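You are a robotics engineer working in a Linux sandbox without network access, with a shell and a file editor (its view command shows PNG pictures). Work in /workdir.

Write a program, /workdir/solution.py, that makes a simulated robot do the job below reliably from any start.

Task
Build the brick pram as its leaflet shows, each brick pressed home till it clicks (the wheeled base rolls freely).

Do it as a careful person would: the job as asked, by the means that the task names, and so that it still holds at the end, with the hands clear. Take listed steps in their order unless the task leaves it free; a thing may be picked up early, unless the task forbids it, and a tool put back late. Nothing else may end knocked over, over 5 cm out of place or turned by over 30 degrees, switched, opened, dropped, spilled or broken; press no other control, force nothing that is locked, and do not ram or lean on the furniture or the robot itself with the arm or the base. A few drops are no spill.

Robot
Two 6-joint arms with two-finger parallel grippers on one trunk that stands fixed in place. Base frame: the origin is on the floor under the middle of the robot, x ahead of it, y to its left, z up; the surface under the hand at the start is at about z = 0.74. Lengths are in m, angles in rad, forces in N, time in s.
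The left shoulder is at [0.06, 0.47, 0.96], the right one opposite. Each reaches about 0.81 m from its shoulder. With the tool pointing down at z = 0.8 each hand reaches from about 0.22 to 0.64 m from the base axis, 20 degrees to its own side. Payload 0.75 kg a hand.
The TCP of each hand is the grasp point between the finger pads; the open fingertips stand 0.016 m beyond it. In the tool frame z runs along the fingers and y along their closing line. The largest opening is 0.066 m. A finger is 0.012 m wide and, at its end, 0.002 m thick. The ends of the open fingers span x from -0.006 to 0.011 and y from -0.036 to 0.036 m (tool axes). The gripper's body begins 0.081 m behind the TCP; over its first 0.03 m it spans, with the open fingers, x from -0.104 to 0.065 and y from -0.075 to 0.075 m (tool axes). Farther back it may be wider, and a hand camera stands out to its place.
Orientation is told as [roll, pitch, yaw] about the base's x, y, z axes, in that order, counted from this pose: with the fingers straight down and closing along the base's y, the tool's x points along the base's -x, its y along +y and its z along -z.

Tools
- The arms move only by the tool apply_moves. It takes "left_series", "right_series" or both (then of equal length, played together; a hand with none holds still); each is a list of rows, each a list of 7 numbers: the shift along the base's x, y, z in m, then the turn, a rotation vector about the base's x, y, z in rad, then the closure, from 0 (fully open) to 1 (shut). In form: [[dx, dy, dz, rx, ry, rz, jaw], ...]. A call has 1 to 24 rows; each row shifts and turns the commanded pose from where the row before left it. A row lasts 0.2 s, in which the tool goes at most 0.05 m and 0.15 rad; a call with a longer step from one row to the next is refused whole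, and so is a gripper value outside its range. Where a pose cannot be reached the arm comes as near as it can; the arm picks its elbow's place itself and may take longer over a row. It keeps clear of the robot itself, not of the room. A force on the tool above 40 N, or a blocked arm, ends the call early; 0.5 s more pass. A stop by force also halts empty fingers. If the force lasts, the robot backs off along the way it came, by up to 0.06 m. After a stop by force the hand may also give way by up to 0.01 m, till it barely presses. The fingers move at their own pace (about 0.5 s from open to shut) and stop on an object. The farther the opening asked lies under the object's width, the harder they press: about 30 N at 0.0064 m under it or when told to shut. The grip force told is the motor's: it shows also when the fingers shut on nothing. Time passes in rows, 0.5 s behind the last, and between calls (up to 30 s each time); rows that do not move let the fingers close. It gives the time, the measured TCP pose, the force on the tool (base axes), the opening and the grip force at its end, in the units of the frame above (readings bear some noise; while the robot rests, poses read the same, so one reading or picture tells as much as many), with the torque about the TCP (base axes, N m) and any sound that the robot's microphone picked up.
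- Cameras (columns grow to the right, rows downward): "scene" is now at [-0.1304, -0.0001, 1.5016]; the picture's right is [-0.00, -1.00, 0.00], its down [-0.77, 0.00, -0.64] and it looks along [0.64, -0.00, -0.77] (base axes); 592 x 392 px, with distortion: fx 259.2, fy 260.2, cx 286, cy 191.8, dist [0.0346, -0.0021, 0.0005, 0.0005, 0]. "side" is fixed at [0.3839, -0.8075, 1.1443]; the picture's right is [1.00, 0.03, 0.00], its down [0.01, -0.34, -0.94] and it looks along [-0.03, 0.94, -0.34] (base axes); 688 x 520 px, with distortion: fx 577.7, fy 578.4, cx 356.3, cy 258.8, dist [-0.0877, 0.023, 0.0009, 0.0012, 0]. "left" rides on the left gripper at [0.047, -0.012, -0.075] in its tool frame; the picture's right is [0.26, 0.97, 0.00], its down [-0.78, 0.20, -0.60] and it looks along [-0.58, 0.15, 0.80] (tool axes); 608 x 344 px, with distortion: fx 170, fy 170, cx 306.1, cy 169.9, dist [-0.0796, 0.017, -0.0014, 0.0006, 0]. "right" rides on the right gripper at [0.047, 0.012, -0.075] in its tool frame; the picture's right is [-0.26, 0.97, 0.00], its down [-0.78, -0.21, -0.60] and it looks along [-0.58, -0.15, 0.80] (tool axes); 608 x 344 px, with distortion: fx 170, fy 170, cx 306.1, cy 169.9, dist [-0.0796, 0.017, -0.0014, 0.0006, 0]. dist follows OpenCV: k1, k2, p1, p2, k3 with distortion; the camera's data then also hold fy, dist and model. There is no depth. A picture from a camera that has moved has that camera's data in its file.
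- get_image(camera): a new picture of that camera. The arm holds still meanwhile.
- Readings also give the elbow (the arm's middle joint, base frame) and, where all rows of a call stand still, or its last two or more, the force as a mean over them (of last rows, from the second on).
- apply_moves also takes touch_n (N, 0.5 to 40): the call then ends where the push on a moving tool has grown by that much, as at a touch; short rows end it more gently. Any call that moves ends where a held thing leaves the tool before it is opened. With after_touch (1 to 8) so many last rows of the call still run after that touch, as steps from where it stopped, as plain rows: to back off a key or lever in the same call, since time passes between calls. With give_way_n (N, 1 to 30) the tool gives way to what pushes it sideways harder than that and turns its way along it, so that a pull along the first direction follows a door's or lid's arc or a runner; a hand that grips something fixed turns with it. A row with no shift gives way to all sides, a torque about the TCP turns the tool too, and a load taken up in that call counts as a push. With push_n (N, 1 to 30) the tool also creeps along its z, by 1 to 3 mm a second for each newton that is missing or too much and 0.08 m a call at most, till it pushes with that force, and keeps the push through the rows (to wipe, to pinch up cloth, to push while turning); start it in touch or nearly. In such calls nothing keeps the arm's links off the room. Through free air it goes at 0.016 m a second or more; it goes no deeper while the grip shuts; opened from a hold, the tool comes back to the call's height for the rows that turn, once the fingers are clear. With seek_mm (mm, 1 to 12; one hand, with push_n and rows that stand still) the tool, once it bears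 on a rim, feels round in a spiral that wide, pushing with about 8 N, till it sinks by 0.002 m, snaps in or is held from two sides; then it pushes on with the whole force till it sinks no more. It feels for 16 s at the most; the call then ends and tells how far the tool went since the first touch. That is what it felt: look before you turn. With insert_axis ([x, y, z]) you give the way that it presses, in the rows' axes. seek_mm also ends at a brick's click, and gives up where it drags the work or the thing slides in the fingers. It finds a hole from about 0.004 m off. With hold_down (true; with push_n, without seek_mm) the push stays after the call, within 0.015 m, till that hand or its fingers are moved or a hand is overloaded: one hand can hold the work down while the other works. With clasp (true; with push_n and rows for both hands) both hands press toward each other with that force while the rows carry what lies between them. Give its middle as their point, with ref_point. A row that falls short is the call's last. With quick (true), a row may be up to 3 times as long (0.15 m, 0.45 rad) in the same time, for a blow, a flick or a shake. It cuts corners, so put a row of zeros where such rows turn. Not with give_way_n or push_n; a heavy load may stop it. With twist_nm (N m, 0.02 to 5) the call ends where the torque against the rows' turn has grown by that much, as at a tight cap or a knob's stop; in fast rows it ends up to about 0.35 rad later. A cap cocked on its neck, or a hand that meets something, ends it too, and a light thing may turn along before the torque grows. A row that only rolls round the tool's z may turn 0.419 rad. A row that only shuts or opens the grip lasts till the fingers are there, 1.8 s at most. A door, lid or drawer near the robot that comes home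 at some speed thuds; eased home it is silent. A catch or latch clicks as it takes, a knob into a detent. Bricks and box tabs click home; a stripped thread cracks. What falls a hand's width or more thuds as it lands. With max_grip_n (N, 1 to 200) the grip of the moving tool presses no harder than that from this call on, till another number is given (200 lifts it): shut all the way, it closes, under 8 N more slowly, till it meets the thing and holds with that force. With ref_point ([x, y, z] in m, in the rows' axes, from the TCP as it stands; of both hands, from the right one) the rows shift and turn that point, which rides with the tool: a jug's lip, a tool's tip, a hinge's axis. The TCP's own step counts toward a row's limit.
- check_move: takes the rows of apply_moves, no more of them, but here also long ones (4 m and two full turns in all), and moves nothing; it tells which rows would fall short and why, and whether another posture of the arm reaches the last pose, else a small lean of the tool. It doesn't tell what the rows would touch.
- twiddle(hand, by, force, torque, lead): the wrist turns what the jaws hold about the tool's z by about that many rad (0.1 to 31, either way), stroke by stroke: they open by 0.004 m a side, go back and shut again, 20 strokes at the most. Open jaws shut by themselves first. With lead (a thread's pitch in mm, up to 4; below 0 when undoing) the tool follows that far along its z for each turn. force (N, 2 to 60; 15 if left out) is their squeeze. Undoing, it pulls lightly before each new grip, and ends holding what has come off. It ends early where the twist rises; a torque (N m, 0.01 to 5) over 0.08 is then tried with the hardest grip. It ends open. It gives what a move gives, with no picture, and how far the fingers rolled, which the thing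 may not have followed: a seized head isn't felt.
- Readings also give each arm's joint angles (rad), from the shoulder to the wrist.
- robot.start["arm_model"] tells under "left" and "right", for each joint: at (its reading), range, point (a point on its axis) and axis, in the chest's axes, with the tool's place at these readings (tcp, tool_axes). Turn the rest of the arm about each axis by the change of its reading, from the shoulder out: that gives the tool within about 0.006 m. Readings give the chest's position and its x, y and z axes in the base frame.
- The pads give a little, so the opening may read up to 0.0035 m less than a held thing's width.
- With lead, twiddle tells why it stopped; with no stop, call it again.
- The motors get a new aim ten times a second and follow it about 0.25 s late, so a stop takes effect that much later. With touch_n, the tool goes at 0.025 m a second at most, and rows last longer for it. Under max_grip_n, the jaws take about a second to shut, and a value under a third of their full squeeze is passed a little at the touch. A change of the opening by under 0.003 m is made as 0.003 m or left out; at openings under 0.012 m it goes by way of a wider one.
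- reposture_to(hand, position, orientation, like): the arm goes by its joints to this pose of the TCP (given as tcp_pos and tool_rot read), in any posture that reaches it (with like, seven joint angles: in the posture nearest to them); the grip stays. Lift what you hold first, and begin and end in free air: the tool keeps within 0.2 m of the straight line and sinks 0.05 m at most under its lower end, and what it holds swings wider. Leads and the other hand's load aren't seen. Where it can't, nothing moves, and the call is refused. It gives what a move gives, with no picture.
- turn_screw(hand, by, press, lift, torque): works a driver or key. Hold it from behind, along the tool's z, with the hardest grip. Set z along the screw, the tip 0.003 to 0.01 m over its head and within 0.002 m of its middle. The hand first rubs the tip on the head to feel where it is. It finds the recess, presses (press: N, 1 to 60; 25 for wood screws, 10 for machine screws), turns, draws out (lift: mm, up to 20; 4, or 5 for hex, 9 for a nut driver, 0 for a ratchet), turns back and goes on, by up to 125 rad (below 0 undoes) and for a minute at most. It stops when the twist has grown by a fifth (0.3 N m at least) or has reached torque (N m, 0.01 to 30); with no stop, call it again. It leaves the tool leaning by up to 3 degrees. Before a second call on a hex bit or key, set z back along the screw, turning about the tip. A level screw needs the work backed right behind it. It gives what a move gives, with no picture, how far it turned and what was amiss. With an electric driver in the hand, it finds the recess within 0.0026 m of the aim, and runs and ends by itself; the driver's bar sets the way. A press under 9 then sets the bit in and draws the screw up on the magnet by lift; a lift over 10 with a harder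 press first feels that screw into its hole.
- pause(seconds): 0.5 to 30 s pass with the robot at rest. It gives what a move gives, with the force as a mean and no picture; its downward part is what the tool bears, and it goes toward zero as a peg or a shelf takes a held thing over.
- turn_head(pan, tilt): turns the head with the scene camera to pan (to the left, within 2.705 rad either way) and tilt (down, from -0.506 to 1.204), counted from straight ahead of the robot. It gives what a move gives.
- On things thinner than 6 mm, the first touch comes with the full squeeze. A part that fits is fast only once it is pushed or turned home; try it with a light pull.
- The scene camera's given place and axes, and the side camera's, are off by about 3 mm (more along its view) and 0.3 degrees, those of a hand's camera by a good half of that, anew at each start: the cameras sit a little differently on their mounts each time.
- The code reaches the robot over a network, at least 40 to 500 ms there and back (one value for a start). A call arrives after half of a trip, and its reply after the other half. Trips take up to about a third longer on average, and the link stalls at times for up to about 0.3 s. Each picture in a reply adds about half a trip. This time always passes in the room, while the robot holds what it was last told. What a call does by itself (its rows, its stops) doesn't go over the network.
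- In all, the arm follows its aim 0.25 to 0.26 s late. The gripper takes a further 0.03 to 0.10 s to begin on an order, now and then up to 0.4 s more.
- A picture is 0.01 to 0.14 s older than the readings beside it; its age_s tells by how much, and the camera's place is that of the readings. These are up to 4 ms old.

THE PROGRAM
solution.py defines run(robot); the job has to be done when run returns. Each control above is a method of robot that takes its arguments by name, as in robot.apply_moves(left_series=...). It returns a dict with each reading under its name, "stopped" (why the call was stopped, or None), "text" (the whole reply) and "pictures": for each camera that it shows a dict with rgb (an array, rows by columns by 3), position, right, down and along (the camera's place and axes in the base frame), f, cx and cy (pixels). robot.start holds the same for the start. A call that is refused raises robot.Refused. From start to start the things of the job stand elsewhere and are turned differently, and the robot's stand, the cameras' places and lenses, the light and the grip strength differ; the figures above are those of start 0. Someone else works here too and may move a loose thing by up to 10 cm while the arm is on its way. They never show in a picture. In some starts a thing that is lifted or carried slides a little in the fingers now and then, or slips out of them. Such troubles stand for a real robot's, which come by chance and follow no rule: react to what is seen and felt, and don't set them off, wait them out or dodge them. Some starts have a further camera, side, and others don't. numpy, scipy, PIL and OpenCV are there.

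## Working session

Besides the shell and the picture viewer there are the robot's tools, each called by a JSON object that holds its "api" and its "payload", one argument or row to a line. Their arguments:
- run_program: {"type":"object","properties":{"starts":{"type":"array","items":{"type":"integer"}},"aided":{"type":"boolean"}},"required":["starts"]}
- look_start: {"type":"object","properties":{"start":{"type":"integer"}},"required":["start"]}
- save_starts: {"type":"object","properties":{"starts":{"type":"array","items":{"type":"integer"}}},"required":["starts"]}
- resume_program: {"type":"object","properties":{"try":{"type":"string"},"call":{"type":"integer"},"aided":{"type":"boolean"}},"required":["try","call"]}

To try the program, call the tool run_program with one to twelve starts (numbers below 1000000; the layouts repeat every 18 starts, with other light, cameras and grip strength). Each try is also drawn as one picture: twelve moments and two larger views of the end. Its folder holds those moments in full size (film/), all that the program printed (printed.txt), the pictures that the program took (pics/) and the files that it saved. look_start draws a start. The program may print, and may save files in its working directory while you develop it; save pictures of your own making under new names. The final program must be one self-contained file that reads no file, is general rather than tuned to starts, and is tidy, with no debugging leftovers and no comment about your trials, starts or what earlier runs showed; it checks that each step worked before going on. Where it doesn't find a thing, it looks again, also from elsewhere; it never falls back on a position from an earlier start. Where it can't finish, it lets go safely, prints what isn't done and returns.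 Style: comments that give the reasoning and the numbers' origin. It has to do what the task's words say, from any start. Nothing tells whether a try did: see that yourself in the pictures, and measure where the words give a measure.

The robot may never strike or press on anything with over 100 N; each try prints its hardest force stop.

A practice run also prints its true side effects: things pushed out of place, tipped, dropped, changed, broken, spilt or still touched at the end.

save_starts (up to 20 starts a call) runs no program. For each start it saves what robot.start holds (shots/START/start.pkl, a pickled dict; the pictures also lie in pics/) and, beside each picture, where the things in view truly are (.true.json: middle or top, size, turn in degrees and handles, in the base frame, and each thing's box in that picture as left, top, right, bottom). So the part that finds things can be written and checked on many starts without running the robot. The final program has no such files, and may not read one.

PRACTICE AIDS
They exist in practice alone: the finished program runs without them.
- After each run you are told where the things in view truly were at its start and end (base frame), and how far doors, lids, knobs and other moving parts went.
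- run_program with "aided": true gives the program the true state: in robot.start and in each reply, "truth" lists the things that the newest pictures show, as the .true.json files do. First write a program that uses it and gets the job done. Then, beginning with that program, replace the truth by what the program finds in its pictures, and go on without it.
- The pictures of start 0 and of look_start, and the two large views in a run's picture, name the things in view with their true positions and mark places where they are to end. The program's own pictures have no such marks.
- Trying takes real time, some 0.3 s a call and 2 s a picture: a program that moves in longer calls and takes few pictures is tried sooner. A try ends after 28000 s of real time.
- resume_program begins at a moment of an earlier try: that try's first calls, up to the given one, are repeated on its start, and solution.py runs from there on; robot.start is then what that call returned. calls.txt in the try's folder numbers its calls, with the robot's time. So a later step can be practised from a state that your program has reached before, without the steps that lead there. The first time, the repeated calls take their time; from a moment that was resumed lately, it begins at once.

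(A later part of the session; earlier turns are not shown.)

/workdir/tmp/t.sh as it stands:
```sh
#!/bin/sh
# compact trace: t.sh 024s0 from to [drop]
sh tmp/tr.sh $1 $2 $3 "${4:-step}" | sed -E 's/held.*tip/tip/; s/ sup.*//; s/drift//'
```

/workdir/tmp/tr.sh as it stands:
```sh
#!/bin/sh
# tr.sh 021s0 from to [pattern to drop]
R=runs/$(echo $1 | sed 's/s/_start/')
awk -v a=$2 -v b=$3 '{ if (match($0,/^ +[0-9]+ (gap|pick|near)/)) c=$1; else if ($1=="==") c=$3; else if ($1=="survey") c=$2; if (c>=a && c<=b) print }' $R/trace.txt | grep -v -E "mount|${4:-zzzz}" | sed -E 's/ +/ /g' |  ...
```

{"api": "run_program", "payload": {
  "starts": [2,7,9,11,13,16],
  "aided": true
}}

```text
start 2: the program ran to its end; ended at 1557 s after 1472 calls; force stops 0; side effects: none; picture: runs/036_start2/film.png
truly, at the start (base frame, m): dark grey wheeled base middle [0.51, 0.02, 0.767], turned 0.0 degrees; blue two-by-four brick middle [0.447, -0.36, 0.761], turned -143.0 degrees; white two-by-four brick middle [0.427, 0.242, 0.761], turned 91.0 degrees; blue two-by-four brick middle [0.491, 0.212, 0.761], turned 93.0 degrees; white two-by-two brick middle [0.493, 0.36, 0.761], turned 94.0 degrees; pink two-by-two building plate middle [0.496, 0.293, 0.754], turned 86.0 degrees; blue one-by-four brick middle [0.365, -0.273, 0.761], turned -79.0 degrees; blue one-by-four brick middle [0.369, -0.152, 0.761], turned 91.0 degrees; red two-by-four brick middle [0.496, -0.148, 0.761], turned 91.0 degrees; red two-by-four brick middle [0.43, 0.341, 0.761], turned 91.0 degrees; red two-by-four sloped brick middle [0.428, -0.151, 0.761], turned 2.0 degrees; yellow round brick middle [0.373, 0.37, 0.761], turned -91.0 degrees; yellow round brick middle [0.383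, -0.349, 0.761], turned 42.0 degrees; yellow one-by-four brick middle [0.369, 0.192, 0.761], turned 90.0 degrees; black one-by-four building plate middle [0.371, 0.294, 0.754], turned -92.0 degrees; toy wheel middle [0.477, 0.06, 0.763], turned to 0.0 degrees (shut 0.0, open 360.0)
truly, at the end (base frame, m): dark grey wheeled base middle [0.414, 0.001, 0.767], turned -4.0 degrees; blue two-by-four brick middle [0.382, 0.003, 0.793], turned -94.0 degrees; white two-by-four brick middle [0.414, 0.001, 0.793], turned 86.0 degrees; blue two-by-four brick middle [0.446, -0.002, 0.793], turned 86.0 degrees; white two-by-two brick middle [0.414, 0.001, 0.812], turned 176.0 degrees; pink two-by-two building plate middle [0.446, -0.002, 0.805], turned 86.0 degrees; blue one-by-four brick middle [0.431, 0.023, 0.812], turned -4.0 degrees; blue one-by-four brick middle [0.428, -0.024, 0.812], turned 176.0 degrees; red two-by-four brick middle [0.382, 0.003, 0.831], turned 86.0 degrees; red two-by-four brick middle [0.382, 0.003, 0.812], turned 86.0 degrees; red two-by-four sloped brick middle [0.382, 0.003, 0.85], turned 176.0 degrees; yellow round brick middle [0.455, 0.022, 0.831], turned -88.0 degrees; yellow round brick middle [0.452, -0.026, 0.831], turned 29.0 degrees; yellow one-by-four brick middle [0.368, 0.199, 0.761], turned 91.0 degrees; black one-by-four building plate middle [0.371, 0.294, 0.754], turned -92.0 degrees
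truly, parts that move: toy wheel turns from 0 (shut) to 360 (open) degrees: 0 at the start, -27.3 to 520 on the way, 231.2 at the end
resume None
382 Setback at the blue 2x4 of step 2: the brick does not go onto its studs.
416 Setback at the blue 2x4 of step 2: the hand does not settle over it.
1195 Setback at the red slope of step 7: it is no longer where it was.
1454 Setback at the yellow 1x4 of step 9: it is not where it was.
1461 Setback at the yellow 1x4 of step 9: the next brick is not in view or out of reach.
1465 Setback at the yellow 1x4 of step 9: it is not where it was.
1472 Setback at the yellow 1x4 of step 9: the next brick is not in view or out of reach.
1472 Not fitted: yellow 1x4 of step 9, black 1x4 plate of step 10
built 12 {'move': 1047, 'pic': 425, 'calls': 1472} 3327s

start 7: the program ran to its end; ended at 2281 s after 2118 calls; force stops 1, the hardest at 41 N; side effects: none; picture: runs/036_start7/film.png
truly, at the start (base frame, m): dark grey wheeled base middle [0.41, -0.08, 0.767], turned 0.0 degrees; blue two-by-four brick middle [0.44, -0.328, 0.761], turned -33.0 degrees; white two-by-four brick middle [0.327, 0.142, 0.761], turned 91.0 degrees; blue two-by-four brick middle [0.391, 0.112, 0.761], turned 93.0 degrees; white two-by-two brick middle [0.393, 0.26, 0.761], turned 94.0 degrees; pink two-by-two building plate middle [0.396, 0.193, 0.754], turned 86.0 degrees; blue one-by-four brick middle [0.28, -0.394, 0.761], turned -78.0 degrees; blue one-by-four brick middle [0.269, -0.252, 0.761], turned 91.0 degrees; red two-by-four brick middle [0.396, -0.248, 0.761], turned 91.0 degrees; red two-by-four brick middle [0.33, 0.241, 0.761], turned 91.0 degrees; red two-by-four sloped brick middle [0.328, -0.251, 0.761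], turned 2.0 degrees; yellow round brick middle [0.273, 0.27, 0.761], turned -91.0 degrees; yellow round brick middle [0.266, -0.486, 0.748], turned 1.0 degrees; yellow one-by-four brick middle [0.269, 0.092, 0.761], turned 90.0 degrees; black one-by-four building plate middle [0.271, 0.194, 0.754], turned -92.0 degrees; toy wheel middle [0.377, -0.04, 0.763], turned to 0.0 degrees (shut 0.0, open 360.0)
truly, at the end (base frame, m): dark grey wheeled base middle [0.338, -0.025, 0.767], turned 0.0 degrees; blue two-by-four brick middle [0.306, -0.025, 0.793], turned -90.0 degrees; white two-by-four brick middle [0.338, -0.025, 0.793], turned 90.0 degrees; blue two-by-four brick middle [0.37, -0.025, 0.793], turned 90.0 degrees; white two-by-two brick middle [0.338, -0.025, 0.812], turned 90.0 degrees; pink two-by-two building plate middle [0.37, -0.025, 0.806], turned 90.0 degrees; blue one-by-four brick middle [0.285, -0.391, 0.761], turned -65.0 degrees; blue one-by-four brick middle [0.354, -0.049, 0.812], turned 180.0 degrees; red two-by-four brick middle [0.306, -0.025, 0.812], turned 90.0 degrees; red two-by-four brick middle [0.306, -0.025, 0.831], turned 90.0 degrees; red two-by-four sloped brick middle [0.306, -0.025, 0.85], turned 180.0 degrees; yellow round brick middle [0.278, 0.259, 0.761], turned -93.0 degrees; yellow round brick middle [0.311, -0.394, 0.757], turned -65.0 degrees; yellow one-by-four brick middle [0.269, 0.092, 0.761], turned 90.0 degrees; black one-by-four building plate middle [0.271, 0.193, 0.754], turned -92.0 degrees
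truly, parts that move: toy wheel turns from 0 (shut) to 360 (open) degrees: 0 at the start, -172.5 to 406.1 on the way, 406.1 at the end
resume None
1217 Setback at the blue 1x4 of step 4: the brick does not go onto its studs.
1224 It could not be put back: the right arm was stopped: stopped in row 2 (right hand): the force on the tool passed its limit at 41 N (the readings are from after the stop); the commanded pose is now the measured one.
1730 Setback at the yellow round of step 8: it is not where it was.
1739 Setback at the yellow round of step 8: from close by it is a yellow round that lies otherwise.
1773 Setback at the yellow round of step 8: the next brick is not in view or out of reach.
2106 Setback at the yellow round of step 8: the brick does not go onto its studs.
2118 Not fitted: yellow round of step 8, yellow round of step 8, yellow 1x4 of step 9, black 1x4 plate of step 10
built 10 {'move': 1579, 'pic': 539, 'calls': 2118} 4392s

start 9: the program ran to its end; ended at 668 s after 691 calls; force stops 0; side effects: pram on the floor; pram on the floor; pram on the floor; picture: runs/036_start9/film.png
truly, at the start (base frame, m): dark grey wheeled base middle [0.56, 0.02, 0.767], turned 0.0 degrees; blue two-by-four brick middle [0.519, -0.333, 0.761], turned 81.0 degrees; white two-by-four brick middle [0.477, 0.242, 0.761], turned 91.0 degrees; blue two-by-four brick middle [0.541, 0.212, 0.761], turned 93.0 degrees; white two-by-two brick middle [0.543, 0.36, 0.761], turned 94.0 degrees; pink two-by-two building plate middle [0.546, 0.293, 0.754], turned 86.0 degrees; blue one-by-four brick middle [0.561, -0.222, 0.761], turned -54.0 degrees; blue one-by-four brick middle [0.419, -0.152, 0.761], turned 91.0 degrees; red two-by-four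 brick middle [0.546, -0.148, 0.761], turned 91.0 degrees; red two-by-four brick middle [0.48, 0.341, 0.761], turned 91.0 degrees; red two-by-four sloped brick middle [0.478, -0.151, 0.761], turned 2.0 degrees; yellow round brick middle [0.423, 0.37, 0.761], turned -91.0 degrees; yellow round brick middle [0.41, -0.281, 0.761], turned 142.0 degrees; yellow one-by-four brick middle [0.419, 0.192, 0.761], turned 90.0 degrees; black one-by-four building plate middle [0.421, 0.294, 0.754], turned -92.0 degrees; toy wheel middle [0.527, 0.06, 0.763], turned to 0.0 degrees (shut 0.0, open 360.0)
truly, at the end (base frame, m): dark grey wheeled base middle [0.439, 0.046, 0.037], turned -59.0 degrees; blue two-by-four brick middle [0.422, 0.074, 0.012], turned -149.0 degrees; white two-by-four brick middle [0.439, 0.047, 0.012], turned -149.0 degrees; blue two-by-four brick middle [0.525, 0.202, 0.761], turned 90.0 degrees; white two-by-two brick middle [0.543, 0.36, 0.761], turned 94.0 degrees; pink two-by-two building plate middle [0.546, 0.293, 0.754], turned 86.0 degrees; blue one-by-four brick middle [0.561, -0.222, 0.761], turned -54.0 degrees; blue one-by-four brick middle [0.419, -0.152, 0.761], turned 91.0 degrees; red two-by-four brick middle [0.546, -0.148, 0.761], turned 91.0 degrees; red two-by-four brick middle [0.48, 0.341, 0.761], turned 91.0 degrees; red two-by-four sloped brick middle [0.478, -0.151, 0.761], turned 2.0 degrees; yellow round brick middle [0.423, 0.37, 0.761], turned -91.0 degrees; yellow round brick middle [0.41, -0.281, 0.761], turned 142.0 degrees; yellow one-by-four brick middle [0.419, 0.192, 0.761], turned 90.0 degrees; black one-by-four building plate middle [0.421, 0.294, 0.754], turned -92.0 degrees
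truly, parts that move: toy wheel turns from 0 (shut) to 360 (open) degrees: 0 at the start, -291.6 to 46.6 on the way, -291.6 at the end
resume None
131 Setback at the blue 2x4 of step 2: it is not where it was.
544 Setback at the blue 2x4 of step 2: the brick does not go onto its studs.
669 Setback at the blue 2x4 of step 2: it is not where it was.
690 Setback at the blue 2x4 of step 2: the pram is not in view.
691 Setback at the blue 2x4 of step 2: the pram is not in view.
691 Not fitted: blue 2x4 of step 2, pink 2x2 plate of step 3, white 2x2 of step 3, blue 1x4 of step 4, blue 1x4 of step 4, red 2x4 of step 5, red 2x4 of step 6, red slope of step 7, yellow round of step 8, yellow round of step 8, yellow 1x4 of step 9, black 1x4 plate of step 10
built 2 {'move': 509, 'pic': 182, 'calls': 691} 1457s

start 11: the program ran to its end; ended at 1353 s after 1328 calls; force stops 0; side effects: none; picture: runs/036_start11/film.png
truly, at the start (base frame, m): dark grey wheeled base middle [0.56, -0.03, 0.767], turned 0.0 degrees; blue two-by-four brick middle [0.537, -0.336, 0.761], turned 108.0 degrees; white two-by-four brick middle [0.477, 0.192, 0.761], turned 91.0 degrees; blue two-by-four brick middle [0.541, 0.162, 0.761], turned 93.0 degrees; white two-by-two brick middle [0.543, 0.31, 0.761], turned 94.0 degrees; pink two-by-two building plate middle [0.546, 0.243, 0.754], turned 86.0 degrees; blue one-by-four brick middle [0.42, -0.298, 0.761], turned 87.0 degrees; blue one-by-four brick middle [0.419, -0.202, 0.761], turned 91.0 degrees; red two-by-four brick middle [0.546, -0.198, 0.761], turned 91.0 degrees; red two-by-four brick middle [0.48, 0.291, 0.761], turned 91.0 degrees; red two-by-four sloped brick middle [0.478, -0.201, 0.761],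 turned 2.0 degrees; yellow round brick middle [0.423, 0.32, 0.761], turned -91.0 degrees; yellow round brick middle [0.52, -0.273, 0.761], turned 121.0 degrees; yellow one-by-four brick middle [0.419, 0.142, 0.761], turned 90.0 degrees; black one-by-four building plate middle [0.421, 0.244, 0.754], turned -92.0 degrees; toy wheel middle [0.527, -0.07, 0.763], turned to 0.0 degrees (shut 0.0, open 360.0)
truly, at the end (base frame, m): dark grey wheeled base middle [0.504, -0.006, 0.767], turned 1.0 degrees; blue two-by-four brick middle [0.632, -0.342, 0.761], turned 126.0 degrees; white two-by-four brick middle [0.504, -0.006, 0.793], turned 91.0 degrees; blue two-by-four brick middle [0.472, -0.007, 0.793], turned 91.0 degrees; white two-by-two brick middle [0.544, 0.306, 0.761], turned 94.0 degrees; pink two-by-two building plate middle [0.548, 0.239, 0.754], turned 86.0 degrees; blue one-by-four brick middle [0.426, -0.304, 0.761], turned 88.0 degrees; blue one-by-four brick middle [0.424, -0.207, 0.761], turned 91.0 degrees; red two-by-four brick middle [0.559, -0.171, 0.761], turned 88.0 degrees; red two-by-four brick middle [0.481, 0.286, 0.761], turned 92.0 degrees; red two-by-four sloped brick middle [0.483, -0.206, 0.761], turned 2.0 degrees; yellow round brick middle [0.424, 0.315, 0.761], turned -91.0 degrees; yellow round brick middle [0.509, -0.262, 0.761], turned 122.0 degrees; yellow one-by-four brick middle [0.421, 0.137, 0.761], turned 91.0 degrees; black one-by-four building plate middle [0.423, 0.239, 0.754], turned -91.0 degrees
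truly, parts that move: toy wheel turns from 0 (shut) to 360 (open) degrees: 0 at the start, -7.9 to 401.8 on the way, 383.8 at the end
resume None
85 Setback at the blue 2x4 of step 2: it is not where it was.
350 Setback at the blue 2x4 of step 2: the brick does not go onto its studs.
605 Setback at the blue 2x4 of step 2: it is no longer where it was.
942 Setback at the blue 2x4 of step 2: the brick does not go onto its studs.
1272 Setback at the blue 2x4 of step 2: the brick does not go onto its studs.
1321 Setback at the blue 2x4 of step 2: the left arm was stopped: stopped in row 1 (left hand): the held thing left the tool; the commanded pose is now the measured one.
1328 Not fitted: blue 2x4 of step 2, pink 2x2 plate of step 3, white 2x2 of step 3, blue 1x4 of step 4, blue 1x4 of step 4, red 2x4 of step 5, red 2x4 of step 6, red slope of step 7, yellow round of step 8, yellow round of step 8, yellow 1x4 of step 9, black 1x4 plate of step 10
built 2 {'move': 1022, 'pic': 306, 'calls': 1328} 2625s

start 13: the program ran to its end; ended at 992 s after 802 calls; force stops 1, the hardest at 40 N; side effects: none; picture: runs/036_start13/film.png
truly, at the start (base frame, m): dark grey wheeled base middle [0.46, -0.13, 0.767], turned 0.0 degrees; blue two-by-four brick middle [0.398, -0.481, 0.761], turned 78.0 degrees; white two-by-four brick middle [0.377, 0.092, 0.761], turned 91.0 degrees; blue two-by-four brick middle [0.441, 0.062, 0.761], turned 93.0 degrees; white two-by-two brick middle [0.443, 0.21, 0.761], turned 94.0 degrees; pink two-by-two building plate middle [0.446, 0.143, 0.754], turned 86.0 degrees; blue one-by-four brick middle [0.32, -0.398, 0.761], turned 87.0 degrees; blue one-by-four brick middle [0.319, -0.302, 0.761], turned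 91.0 degrees; red two-by-four brick middle [0.446, -0.298, 0.761], turned 91.0 degrees; red two-by-four brick middle [0.38, 0.191, 0.761], turned 91.0 degrees; red two-by-four sloped brick middle [0.378, -0.301, 0.761], turned 2.0 degrees; yellow round brick middle [0.323, 0.22, 0.761], turned -91.0 degrees; yellow round brick middle [0.367, -0.574, 0.752], turned -89.0 degrees; yellow one-by-four brick middle [0.319, 0.042, 0.761], turned 90.0 degrees; black one-by-four building plate middle [0.321, 0.144, 0.754], turned -92.0 degrees; toy wheel middle [0.427, -0.09, 0.763], turned to 0.0 degrees (shut 0.0, open 360.0)
truly, at the end (base frame, m): dark grey wheeled base middle [0.447, 0.163, 0.767], turned 98.0 degrees; blue two-by-four brick middle [0.451, 0.131, 0.793], turned 8.0 degrees; white two-by-four brick middle [0.447, 0.163, 0.793], turned -172.0 degrees; blue two-by-four brick middle [0.442, 0.195, 0.793], turned -172.0 degrees; white two-by-two brick middle [0.442, 0.224, 0.761], turned 98.0 degrees; pink two-by-two building plate middle [0.442, 0.194, 0.807], turned -172.0 degrees; blue one-by-four brick middle [0.32, -0.399, 0.761], turned 87.0 degrees; blue one-by-four brick middle [0.319, -0.302, 0.761], turned 91.0 degrees; red two-by-four brick middle [0.446, -0.298, 0.761], turned 91.0 degrees; red two-by-four brick middle [0.378, 0.219, 0.761], turned 95.0 degrees; red two-by-four sloped brick middle [0.378, -0.301, 0.761], turned 2.0 degrees; yellow round brick middle [0.323, 0.219, 0.761], turned -91.0 degrees; yellow round brick middle [0.367, -0.574, 0.752], turned -89.0 degrees; yellow one-by-four brick middle [0.319, 0.042, 0.761], turned 90.0 degrees; black one-by-four building plate middle [0.321, 0.143, 0.754], turned -92.0 degrees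; toy wheel middle [0.402, 0.19, 0.763], turned to -25.2 degrees (shut 0.0, open 360.0)
truly, parts that move: toy wheel turns from 0 (shut) to 360 (open) degrees: 0 at the start, -95.3 to 79.8 on the way, -25.2 at the end
resume None
29 Setback at the white 2x4 of step 2: it is no longer where it was.
418 Setback at the blue 2x4 of step 2: the brick does not go onto its studs.
783 Setback at the pink 2x2 plate of step 3: none of its sides is in view.
791 Setback at the pink 2x2 plate of step 3: the next brick is not in view or out of reach.
792 Setback at the pink 2x2 plate of step 3: the next brick is not in view or out of reach.
796 Setback at the pink 2x2 plate of step 3: it is not where it was.
802 Not fitted: pink 2x2 plate of step 3, white 2x2 of step 3, blue 1x4 of step 4, blue 1x4 of step 4, red 2x4 of step 5, red 2x4 of step 6, red slope of step 7, yellow round of step 8, yellow round of step 8, yellow 1x4 of step 9, black 1x4 plate of step 10
built 3 {'move': 560, 'pic': 242, 'calls': 802} 2153s

start 16: the program ran to its end; ended at 2831 s after 1974 calls; force stops 0; side effects: pram is still touched; picture: runs/036_start16/film.png
truly, at the start (base frame, m): dark grey wheeled base middle [0.46, 0.07, 0.767], turned 0.0 degrees; blue two-by-four brick middle [0.342, -0.334, 0.757], turned -73.0 degrees; white two-by-four brick middle [0.377, 0.292, 0.761], turned 91.0 degrees; blue two-by-four brick middle [0.441, 0.262, 0.761], turned 93.0 degrees; white two-by-two brick middle [0.443, 0.41, 0.761], turned 94.0 degrees; pink two-by-two building plate middle [0.446, 0.343, 0.754], turned 86.0 degrees; blue one-by-four brick middle [0.32, -0.198, 0.761], turned 87.0 degrees; blue one-by-four brick middle [0.319, -0.102, 0.761], turned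 91.0 degrees; red two-by-four brick middle [0.446, -0.098, 0.761], turned 91.0 degrees; red two-by-four brick middle [0.38, 0.391, 0.761], turned 91.0 degrees; red two-by-four sloped brick middle [0.378, -0.101, 0.761], turned 2.0 degrees; yellow round brick middle [0.323, 0.42, 0.761], turned -91.0 degrees; yellow round brick middle [0.458, -0.164, 0.761], turned 166.0 degrees; yellow one-by-four brick middle [0.319, 0.242, 0.761], turned 90.0 degrees; black one-by-four building plate middle [0.321, 0.344, 0.754], turned -92.0 degrees; toy wheel middle [0.427, 0.03, 0.763], turned to 0.0 degrees (shut 0.0, open 360.0)
truly, at the end (base frame, m): dark grey wheeled base middle [0.354, 0.013, 0.773], turned 3.0 degrees; blue two-by-four brick middle [0.326, 0.011, 0.803], turned -87.0 degrees; white two-by-four brick middle [0.358, 0.013, 0.798], turned 93.0 degrees; blue two-by-four brick middle [0.389, 0.015, 0.792], turned 93.0 degrees; white two-by-two brick middle [0.361, 0.013, 0.817], turned 94.0 degrees; pink two-by-two building plate middle [0.391, 0.015, 0.805], turned 93.0 degrees; blue one-by-four brick middle [0.375, 0.038, 0.814], turned 3.0 degrees; blue one-by-four brick middle [0.378, -0.01, 0.814], turned 3.0 degrees; red two-by-four brick middle [0.33, 0.011, 0.822], turned 93.0 degrees; red two-by-four brick middle [0.333, 0.011, 0.841], turned 93.0 degrees; red two-by-four sloped brick middle [0.336, 0.012, 0.86], turned -177.0 degrees; yellow round brick middle [0.402, 0.04, 0.829], turned -84.0 degrees; yellow round brick middle [0.405, -0.008, 0.829], turned 159.0 degrees; yellow one-by-four brick middle [0.407, 0.016, 0.848], turned -87.0 degrees; black one-by-four building plate middle [0.408, 0.015, 0.865], turned -83.0 degrees; toy wheel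 middle [0.383, 0.055, 0.763], turned to -482.9 degrees (shut 0.0, open 360.0)
truly, parts that move: toy wheel turns from 0 (shut) to 360 (open) degrees: 0 at the start, -483.2 to 139.5 on the way, -482.9 at the end
resume None
1608 Setback at the yellow 1x4 of step 9: the brick does not go onto its studs.
pram.py", line 1895, in finish
    self.press(stuck=True)
    ~~~~~~~~~~^^^^^^^^^^^^
  File "/workdir/tmp/dev.py", line 31, in g
    if post: post(r,*a,**k)
             ~~~~^^^^^^^^^^
TypeError: <lambda>() got an unexpected keyword argument 'stuck'

built 13 {'move': 1410, 'pic': 564, 'calls': 1974} 5864s
```

```bash
cd /workdir; cat tmp/att.py; python3 tmp/att.py 036s2 | cut -c1-200
```

```text
"""one line per attempt: att.py 028s0 [from to]"""
import sys,re,glob
for a in [x for x in sys.argv[1:] if not x.isdigit() or len(x)==3 and x[0]=='0']:
  for R in sorted(glob.glob('runs/'+(a.replace('s','_start') if 's' in a else a+'_*'))):
    nums=[int(x) for x in sys.argv[2:] if x.isdigit() and not (len(x)==3 and x[0]=='0')]
    lo,hi=(nums+[0,99999])[:2] if nums else (0,99999)
    print('--',R); c=0; mode=None; out=''; nl=0
    for l in open(R+'/trace.txt'):
        w=l.split()
        if not w: continue
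        if w[0]=='==':
            c=int(w[2]); 
            if out and lo<=c<=hi+300: print(out)
            out=''; mode='line'; nl=0
            if lo<=c<=hi: print('==',c,' '.join(w[5:]).replace('camside','').replace('stretch','')[:70])
        if len(w)>2 and w[1] in('gap','pick'): c=int(w[0])
        if not lo<=c<=hi: continue
        if len(w)>2 and w[1]=='gap':
            g=[float(x) for x in w[2:8]]; ld=float(w[9])
            if mode=='line': nl+=1
            elif mode=='touch': out='  %d n%d x%.2f r%.1f p%.1f w%.1f y/z/N:'%(c,nl,g[0],g[3],g[4],g[5])+' %.1f/%.1f/%.0f'%(g[1],g[2],ld); mode='slide'; nl=0
            elif mode=='slide': out+=' %.1f/%.1f/%.0f'%(g[1],g[2],ld); last=g
            elif mode=='press': out+=' %.1f'%g[2]; last=g
        if w[0]=='line_up' and w[2]=='True': mode='touch'
        if w[0]=='slide':
            if w[2]=='True': mode='press'; out+=' IN(x%.2f) press'%last[0]
            else: mode='lift'
        if w[0]=='lift': out+=' lift' if w[2]=='True' else ' STUCK'; mode='line' if w[2]=='True' else 'press'
        if w[0]=='!!' and 'heard' in l: out+=' '+l.split('heard: ')[1].split("'")[0].upper()
        if w[0]=='press': out+=' '+w[2]+' end(%.2f %.2f)'%tuple(last[:2]); mode='lift'
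        if w[0]=='lift' and w[2]=='True' or w[0]=='press' and w[2]=='True': print(out); out=''
        if w[0]=='>>' and 'Setback' in l: print(out,l.strip()[-45:]); out=''
-- runs/036_start2
== 6 left wheeled base -> None tilt 36  [0.8 0. ]  520
== 41 left white 2x4 -> [0. 0. 0.] tilt 20  [-0.1 -0.9]  542
  62 n4 x1.02 r0.0 p-0.2 w0.0 y/z/N: 1.0/5.0/3 0.5/5.0/3 -0.7/4.8/3 lift
  79 n1 x0.28 r0.4 p0.7 w0.4 y/z/N: 1.0/5.0/4 0.6/5.0/2 -0.2/3.9/2 IN(x-0.13) press 3.4 3.2 2.9 0.8 CLICK 0.6 True end(-0.15 -0.15)
== 100 left blue 2x4 -> [-32. 0. 0.] tilt 20  [ 0.9 -0.1]  536
 step 2: the brick does not go onto its studs.
== 403 left wheeled base -> None tilt 42  [0.7 0. ]  504
  of step 2: the hand does not settle over it.
== 424 right wheeled base -> None tilt 36  [0.8 0. ]  520
== 457 right blue 2x4 -> [-32. 0. 0.] tilt 20  [0.9 0. ]  528
  499 n6 x-0.51 r-0.4 p-0.7 w0.3 y/z/N: 1.3/3.9/3 1.1/3.8/3 -0.2/3.8/2 -1.8/3.7/2 lift
  530 n4 x-0.72 r0.1 p-0.9 w0.1 y/z/N: 1.5/3.5/3 lift
  541 n1 x-0.13 r0.2 p-1.1 w0.4 y/z/N: 0.8/3.5/3 0.0/3.3/2 -0.0/3.3/2 0.2/2.9/2 IN(x0.72) press 2.3 2.0 1.8 1.5 CLICK -0.7 True end(0.63 0.19)
== 565 left blue 2x4 -> [32. 0. 0.] tilt 35  [0.8 0. ]  536
  654 n15 x0.83 r0.2 p0.2 w-0.8 y/z/N: 0.0/4.1/3 0.0/4.2/2 -0.7/4.3/2 lift
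  672 n2 x0.24 r0.1 p1.0 w-0.7 y/z/N: 0.1/3.8/3 -0.1/3.2/1 IN(x-0.47) press 3.0 2.9 2.6 1.0 0.6 0.5 0.4 0.1 True end(-0.36 -0.09)
== 698 right wheeled base -> [32. 0. 0.] tilt 28  [0.9 0.2]  529
 CLICK
== 723 left pink 2x2 plate -> [32. 0. 19.2] tilt 35  [0.8 0.2]  539
  751 n4 x0.24 r-0.4 p-0.6 w-0.3 y/z/N: 1.2/5.2/3 0.8/5.3/3 -0.1/4.0/1 IN(x-0.25) press 3.8 1.5 1.4 1.3 1.1 1.2 CLICK 0.6 True end(-0.07 -0.06)
== 776 left wheeled base -> None tilt 20  [0.9 0. ]  537
== 823 left white 2x2 -> [ 0. 0. 19.2] tilt 20  [ 0.9 -0.1]  538
  852 n5 x-0.09 r-0.5 p-0.9 w0.3 y/z/N: 2.3/5.0/4 2.4/5.1/4 1.4/5.2/4 0.0/3.8/3 IN(x0.09) press 2.3 1.2 1.2 1.0 1.1 0.9 CLICK 0.7 True end(0.20 0.16)
== 880 right blue 1x4 -> [ 16. -24. 19.2] tilt 12  [0.1 1. ]  543
  912 n4 x-0.75 r0.0 p0.5 w-0.6 y/z/N: -2.3/4.0/4 -2.2/4.0/3 0.0/2.9/3 IN(x-0.03) press 1.1 0.3 -0.0 CLICK -0.3 True end(-0.02 0.13)
== 931 right blue 1x4 -> [16. 24. 19.2] tilt -26  [-0.1 -0.9]  541
  962 n4 x-0.32 r-2.2 p0.5 w0.9 y/z/N: 1.3/4.1/3 1.2/4.1/1 -0.6/3.2/-0 IN(x-0.03) press 2.8 0.5 0.3 0.2 CLICK -0.0 True end(0.04 -0.62)
== 983 left red 2x4 -> [-32. 0. 19.2] tilt 20  [ 0.9 -0.1]  518
  1026 n9 x-0.63 r-0.2 p0.2 w0.0 y/z/N: 0.9/4.3/3 0.9/4.0/3 0.6/4.0/3 0.3/4.0/3 -1.2/4.1/4 lift
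  1120 n16 x-0.28 r-0.3 p-0.7 w0.0 y/z/N: 1.8/3.7/4 1.9/3.7/3 0.9/3.7/3 0.1/3.0/3 IN(x0.25) press 2.6 2.4 2.0 CLICK -0.3 True end(0.29 0.06)
== 1142 right red 2x4 -> [-32. 0. 38.4] tilt 28  [ 0.9 -0.1]  538
  1169 n4 x0.04 r-0.2 p-0.6 w0.4 y/z/N: 1.4/3.6/3 0.8/3.5/3 0.0/2.7/2 IN(x0.51) press 2.5 2.2 1.7 -0.3 CLICK -0.4 True end(0.50 0.03)
== 1191 right red slope -> [-32. 0. 57.6] tilt 28  [ 0.9 -0.1]  536
 lope of step 7: it is no longer where it was.
== 1202 right red slope -> [-32. 0. 57.6] tilt 12  [ 1. -0.1]  568
  1246 n6 x0.16 r-0.3 p1.0 w0.4 y/z/N: 1.5/4.8/4 0.2/3.9/-1 IN(x-0.03) press 3.1 3.1 2.7 0.8 0.3 0.5 0.5 True end(-0.05 0.03)
== 1270 left wheeled base -> [-32. 0. 57.6] tilt 20  [ 0.9 -0.1]  531
 CLICK
== 1295 right yellow round -> [ 40. -24. 38.4] tilt -26  [-0.1 -0.9]  528
  1323 n4 x0.76 r-0.9 p0.5 w-1.2 y/z/N: -2.5/4.2/2 -0.3/4.1/2 0.8/3.8/2 0.8/3.8/2 0.8/3.7/2 IN(x0.13) press 2.6 -0.0 True end(0.03 0.29)
== 1342 right wheeled base -> [ 40. -24. 38.4] tilt -26  [-0.1 -0.9]  535
 CLICK
== 1363 left yellow round -> [40. 24. 38.4] tilt -26  [0.1 0.9]  542
  1417 n10 x0.28 r0.7 p0.5 w-2.7 y/z/N: 1.3/4.7/2 1.1/4.6/2 0.2/3.0/1 IN(x-0.04) press 2.8 0.4 True end(0.02 0.25)
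== 1432 left wheeled base -> [40. 24. 38.4] tilt -26  [0.1 0.9]  552
 CLICK
== 1452 left yellow 1x4 -> [40. 0. 57.6] tilt 35  [-0.1 -0.8]  544
 yellow 1x4 of step 9: it is not where it was.
 he next brick is not in view or out of reach.
== 1462 left yellow 1x4 -> [40. 0. 57.6] tilt 35  [-0.1 -0.8]  544
 yellow 1x4 of step 9: it is not where it was.
 he next brick is not in view or out of reach.
```

```bash
cd /workdir; sh tmp/t.sh 036s2 100 200 "zzz" | cut -c1-150
```

```text
 survey 100 13/13 worst 8mm 10deg pram 1 3 1deg
== call 100 real 258s: left blue 2x4 -> [-32. 0. 0.] tilt 20 camside [ 0.9 -0.1] stretch 536
 103 near entry 12.6 level True lean [ 1.707 -4.623 0.054] bias [-3.279 -1.855 -4.993]
 106 pick -0.11 -3.50 21.94 0.26 0.69 -0.11 lean 1.9 -3.0
 108 pick 0.22 0.05 20.99 -0.18 0.30 0.10 lean 1.9 -3.0
 step . 13.0/ 9.7 . -7.5/-11.1 -19.6/-25.1 3.0/ 12.1
 step . . . . -3.3/ -0.4 -5.9/ -8.8
 111 pick 0.59 -1.10 15.39 -0.57 -0.15 -0.34 lean 1.9 -3.0
 sink 6.3
 113 pick -1.41 0.22 8.83 -0.24 0.42 -0.27 lean 1.9 -3.0
 115 pick 0.27 -1.15 -0.03 -0.04 0.07 0.12 lean 1.9 -3.0
 120 gap -4.75 -4.29 40.08 -0.20 -1.30 -3.35 load -1.6 tip 0.0 0.0
 122 gap -2.40 0.12 28.97 0.03 0.20 0.31 load -2.8 tip 0.0 -0.0
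 124 gap -0.83 -0.23 10.10 -0.28 0.22 0.19 load -1.1 tip 0.0 -0.0
 step . 5.1/ 7.8 . -10.9/ -8.9 -3.0/ -1.4 6.8/ 4.4
 step . -2.7/ 0.0 . . -2.2/ 2.4 . 
 step . . . -4.2/ -1.9 5.0/ 8.9 -1.9/ -4.1
 step . 1.7/ 4.2 . . -5.5/ -1.9 . 
 step . . . -2.0/ -0.2 . . 
 130 gap -0.47 1.12 7.31 0.44 0.46 0.34 load -10.5 tip -0.0 -0.0
 step . . . -4.9/ -1.7 -4.2/ -1.2 2.5/ 1.5
 step . . . -1.5/ -0.0 . . 
 133 gap 0.32 0.16 8.83 0.21 0.07 0.34 load -10.1 tip -0.0 0.0
 step . 1.9/ 2.3 . -3.9/ -3.2 . . 
 step . . . 1.6/ 3.7 . . 
 136 gap -0.24 1.28 7.11 0.48 0.26 0.53 load -10.8 tip 0.0 -0.0
 step . . . -3.2/ 0.6 -4.1/ 0.2 -1.6/ -6.0
 step . 1.8/ 3.8 . -3.5/ -4.7 . 3.9/ 5.2
 step . -1.8/ 0.6 . 2.2/ 4.3 3.7/ 13.7 -2.7/ -3.7
 step . . . . -4.6/ -9.9 -1.9/ -1.9
 step . . . . 5.6/ 5.1 . 
 142 gap 0.34 -0.58 9.50 0.48 0.01 0.25 load -10.1 tip -0.0 0.0
 line_up -> False
 step . 3.0/ 6.5 . -4.6/ -1.9 . 3.2/ 0.3
 step . -3.3/ -0.6 . -3.3/ -3.4 . 2.9/ 0.5
 step . . . 2.3/ 3.9 4.7/ 7.5 . 
 step . . . . . -4.2/ -5.3
 step . -6.9/ 0.4 25.7/ 6.5 . -25.8/-14.6 3.2/ 0.5
 148 gap -0.27 -1.52 9.32 0.35 0.09 0.30 load -23.3 tip -0.0 -0.0
 step . 2.8/ 2.2 . -10.2/-10.0 3.5/ 5.7 4.2/ 11.8
 step . . . . -8.7/ -7.8 -7.3/-10.3
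 step . 1.7/ 4.6 . . 9.7/ 13.9 . 
 step . . . . -2.1/ 0.3 . 
 step . -7.9/ -2.2 22.9/ 12.1 . -15.8/-15.5 1.9/ -0.1
 154 gap -0.80 -1.69 8.26 0.35 -0.26 0.24 load -22.8 tip 0.0 -0.0
 step -4.4/ -7.9 . . . 3.5/ 5.1 -3.9/ -9.3
 step . 2.6/ 2.7 . 8.1/ 9.2 . -3.1/ 0.1
 step . . . -1.7/ -2.6 . -2.4/ -5.7
 step . . . 4.0/ 3.3 . . 
 step . . . . 2.7/ 2.0 . 
 160 gap -0.77 0.61 8.40 0.53 0.28 0.22 load -10.3 tip -0.0 0.0
 step . 1.6/ 4.2 . -7.6/ -3.2 -4.6/ -3.8 5.9/ 0.0
 step . . . -4.5/ -8.2 2.9/ 5.6 5.7/ 7.3
 step . . . 5.2/ 0.6 3.2/ 6.8 -3.8/ -0.2
 step . . . 4.5/ 10.1 -3.4/ -2.8 -4.1/ -8.9
 step . 2.8/ 9.0 . -2.9/ -3.6 . 3.5/ 5.1
 166 gap -0.05 -0.29 6.87 0.75 0.12 0.56 load -2.2 tip -0.0 -0.0
 line_up -> False
 step . -1.7/ 0.4 . -4.4/ -4.4 . -2.5/ -4.4
 step . . . . 6.5/ 5.1 . 
 step . . . 2.3/ 5.0 . . 
 step . . . -2.6/ -1.6 . . 
 step . . . . . -1.5/ 0.1
 172 gap -0.04 -0.24 8.55 0.81 -0.05 0.32 load -10.0 tip 0.0 0.0
 step . . . -5.8/ -1.0 . 2.8/ 0.3
 step . 2.8/ 1.2 . . 2.2/ 0.5 . 
 step . 1.6/ 0.6 . . 1.9/ 0.4 -2.1/ -0.1
 step . . . . 2.1/ 8.9 -2.5/ -4.0
 step . 2.2/ 3.1 . . -4.5/ -9.4 . 
 178 gap -0.52 -0.90 8.22 0.71 -0.07 0.39 load -0.3 tip -0.0 -0.0
 step -3.1/ -4.3 . . . . -4.2/ -1.7
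 step . . . 3.1/ -0.3 7.0/ 3.8 -4.7/ -0.3
 step . . . 6.5/ 4.7 . -6.6/ -8.3
 step . . . . 1.9/ 4.7 2.8/ 7.7
 step . . . 2.4/ 6.7 . -5.7/ -8.2
 184 gap -1.64 0.30 8.47 0.87 0.24 0.17 load -10.1 tip -0.0 0.0
 step -4.1/ -5.1 . . . -6.8/ -3.3 . 
 186 gap 0.24 1.48 8.70 0.58 0.14 0.45 load -10.2 tip -0.0 0.0
 line_up -> False
 step . 1.8/ 0.4 . . -6.6/-13.2 . 
 step . 1.9/ 2.9 . . 9.8/ 1.7 . 
 step . . . . 8.0/ 7.6 . 
 step . . . 4.3/ 3.5 . -2.2/ -0.2
 191 gap -0.48 0.18 8.62 0.27 0.09 0.39 load -10.0 tip 0.0 -0.0
 step . 1.8/ 1.5 . -8.7/ -7.3 . 2.2/ 0.3
 193 gap 0.41 0.58 8.74 0.45 -0.17 0.23 load 0.1 tip -0.0 -0.0
 step . 1.6/ 0.1 . -3.1/ -0.0 . 2.8/ -0.1
 step . 1.7/ 8.9 . . -3.4/ 4.3 1.6/ 0.5
 step . -2.1/ -3.0 . . 6.1/ 7.2 -1.8/ -5.2
 step . . . . -2.8/ -5.6 2.2/ 2.1
 step . 2.2/ -0.1 . . 3.1/ -1.5 . 
 199 gap 0.27 -0.93 9.42 0.47 -0.34 0.18 load 0.8 tip 0.0 0.0
 step . 2.9/ 3.8 . -5.1/ -5.2 . 4.3/ -0.1
 step . . . . 2.7/ 14.6 3.4/ 5.7
 step . -9.6/ -6.9 23.5/ 14.2 . -28.7/-25.1 . 
 step . . . . 7.5/ 8.8 . 
 step . 2.9/ 7.0 . . -3.0/ -0.8 . 
```

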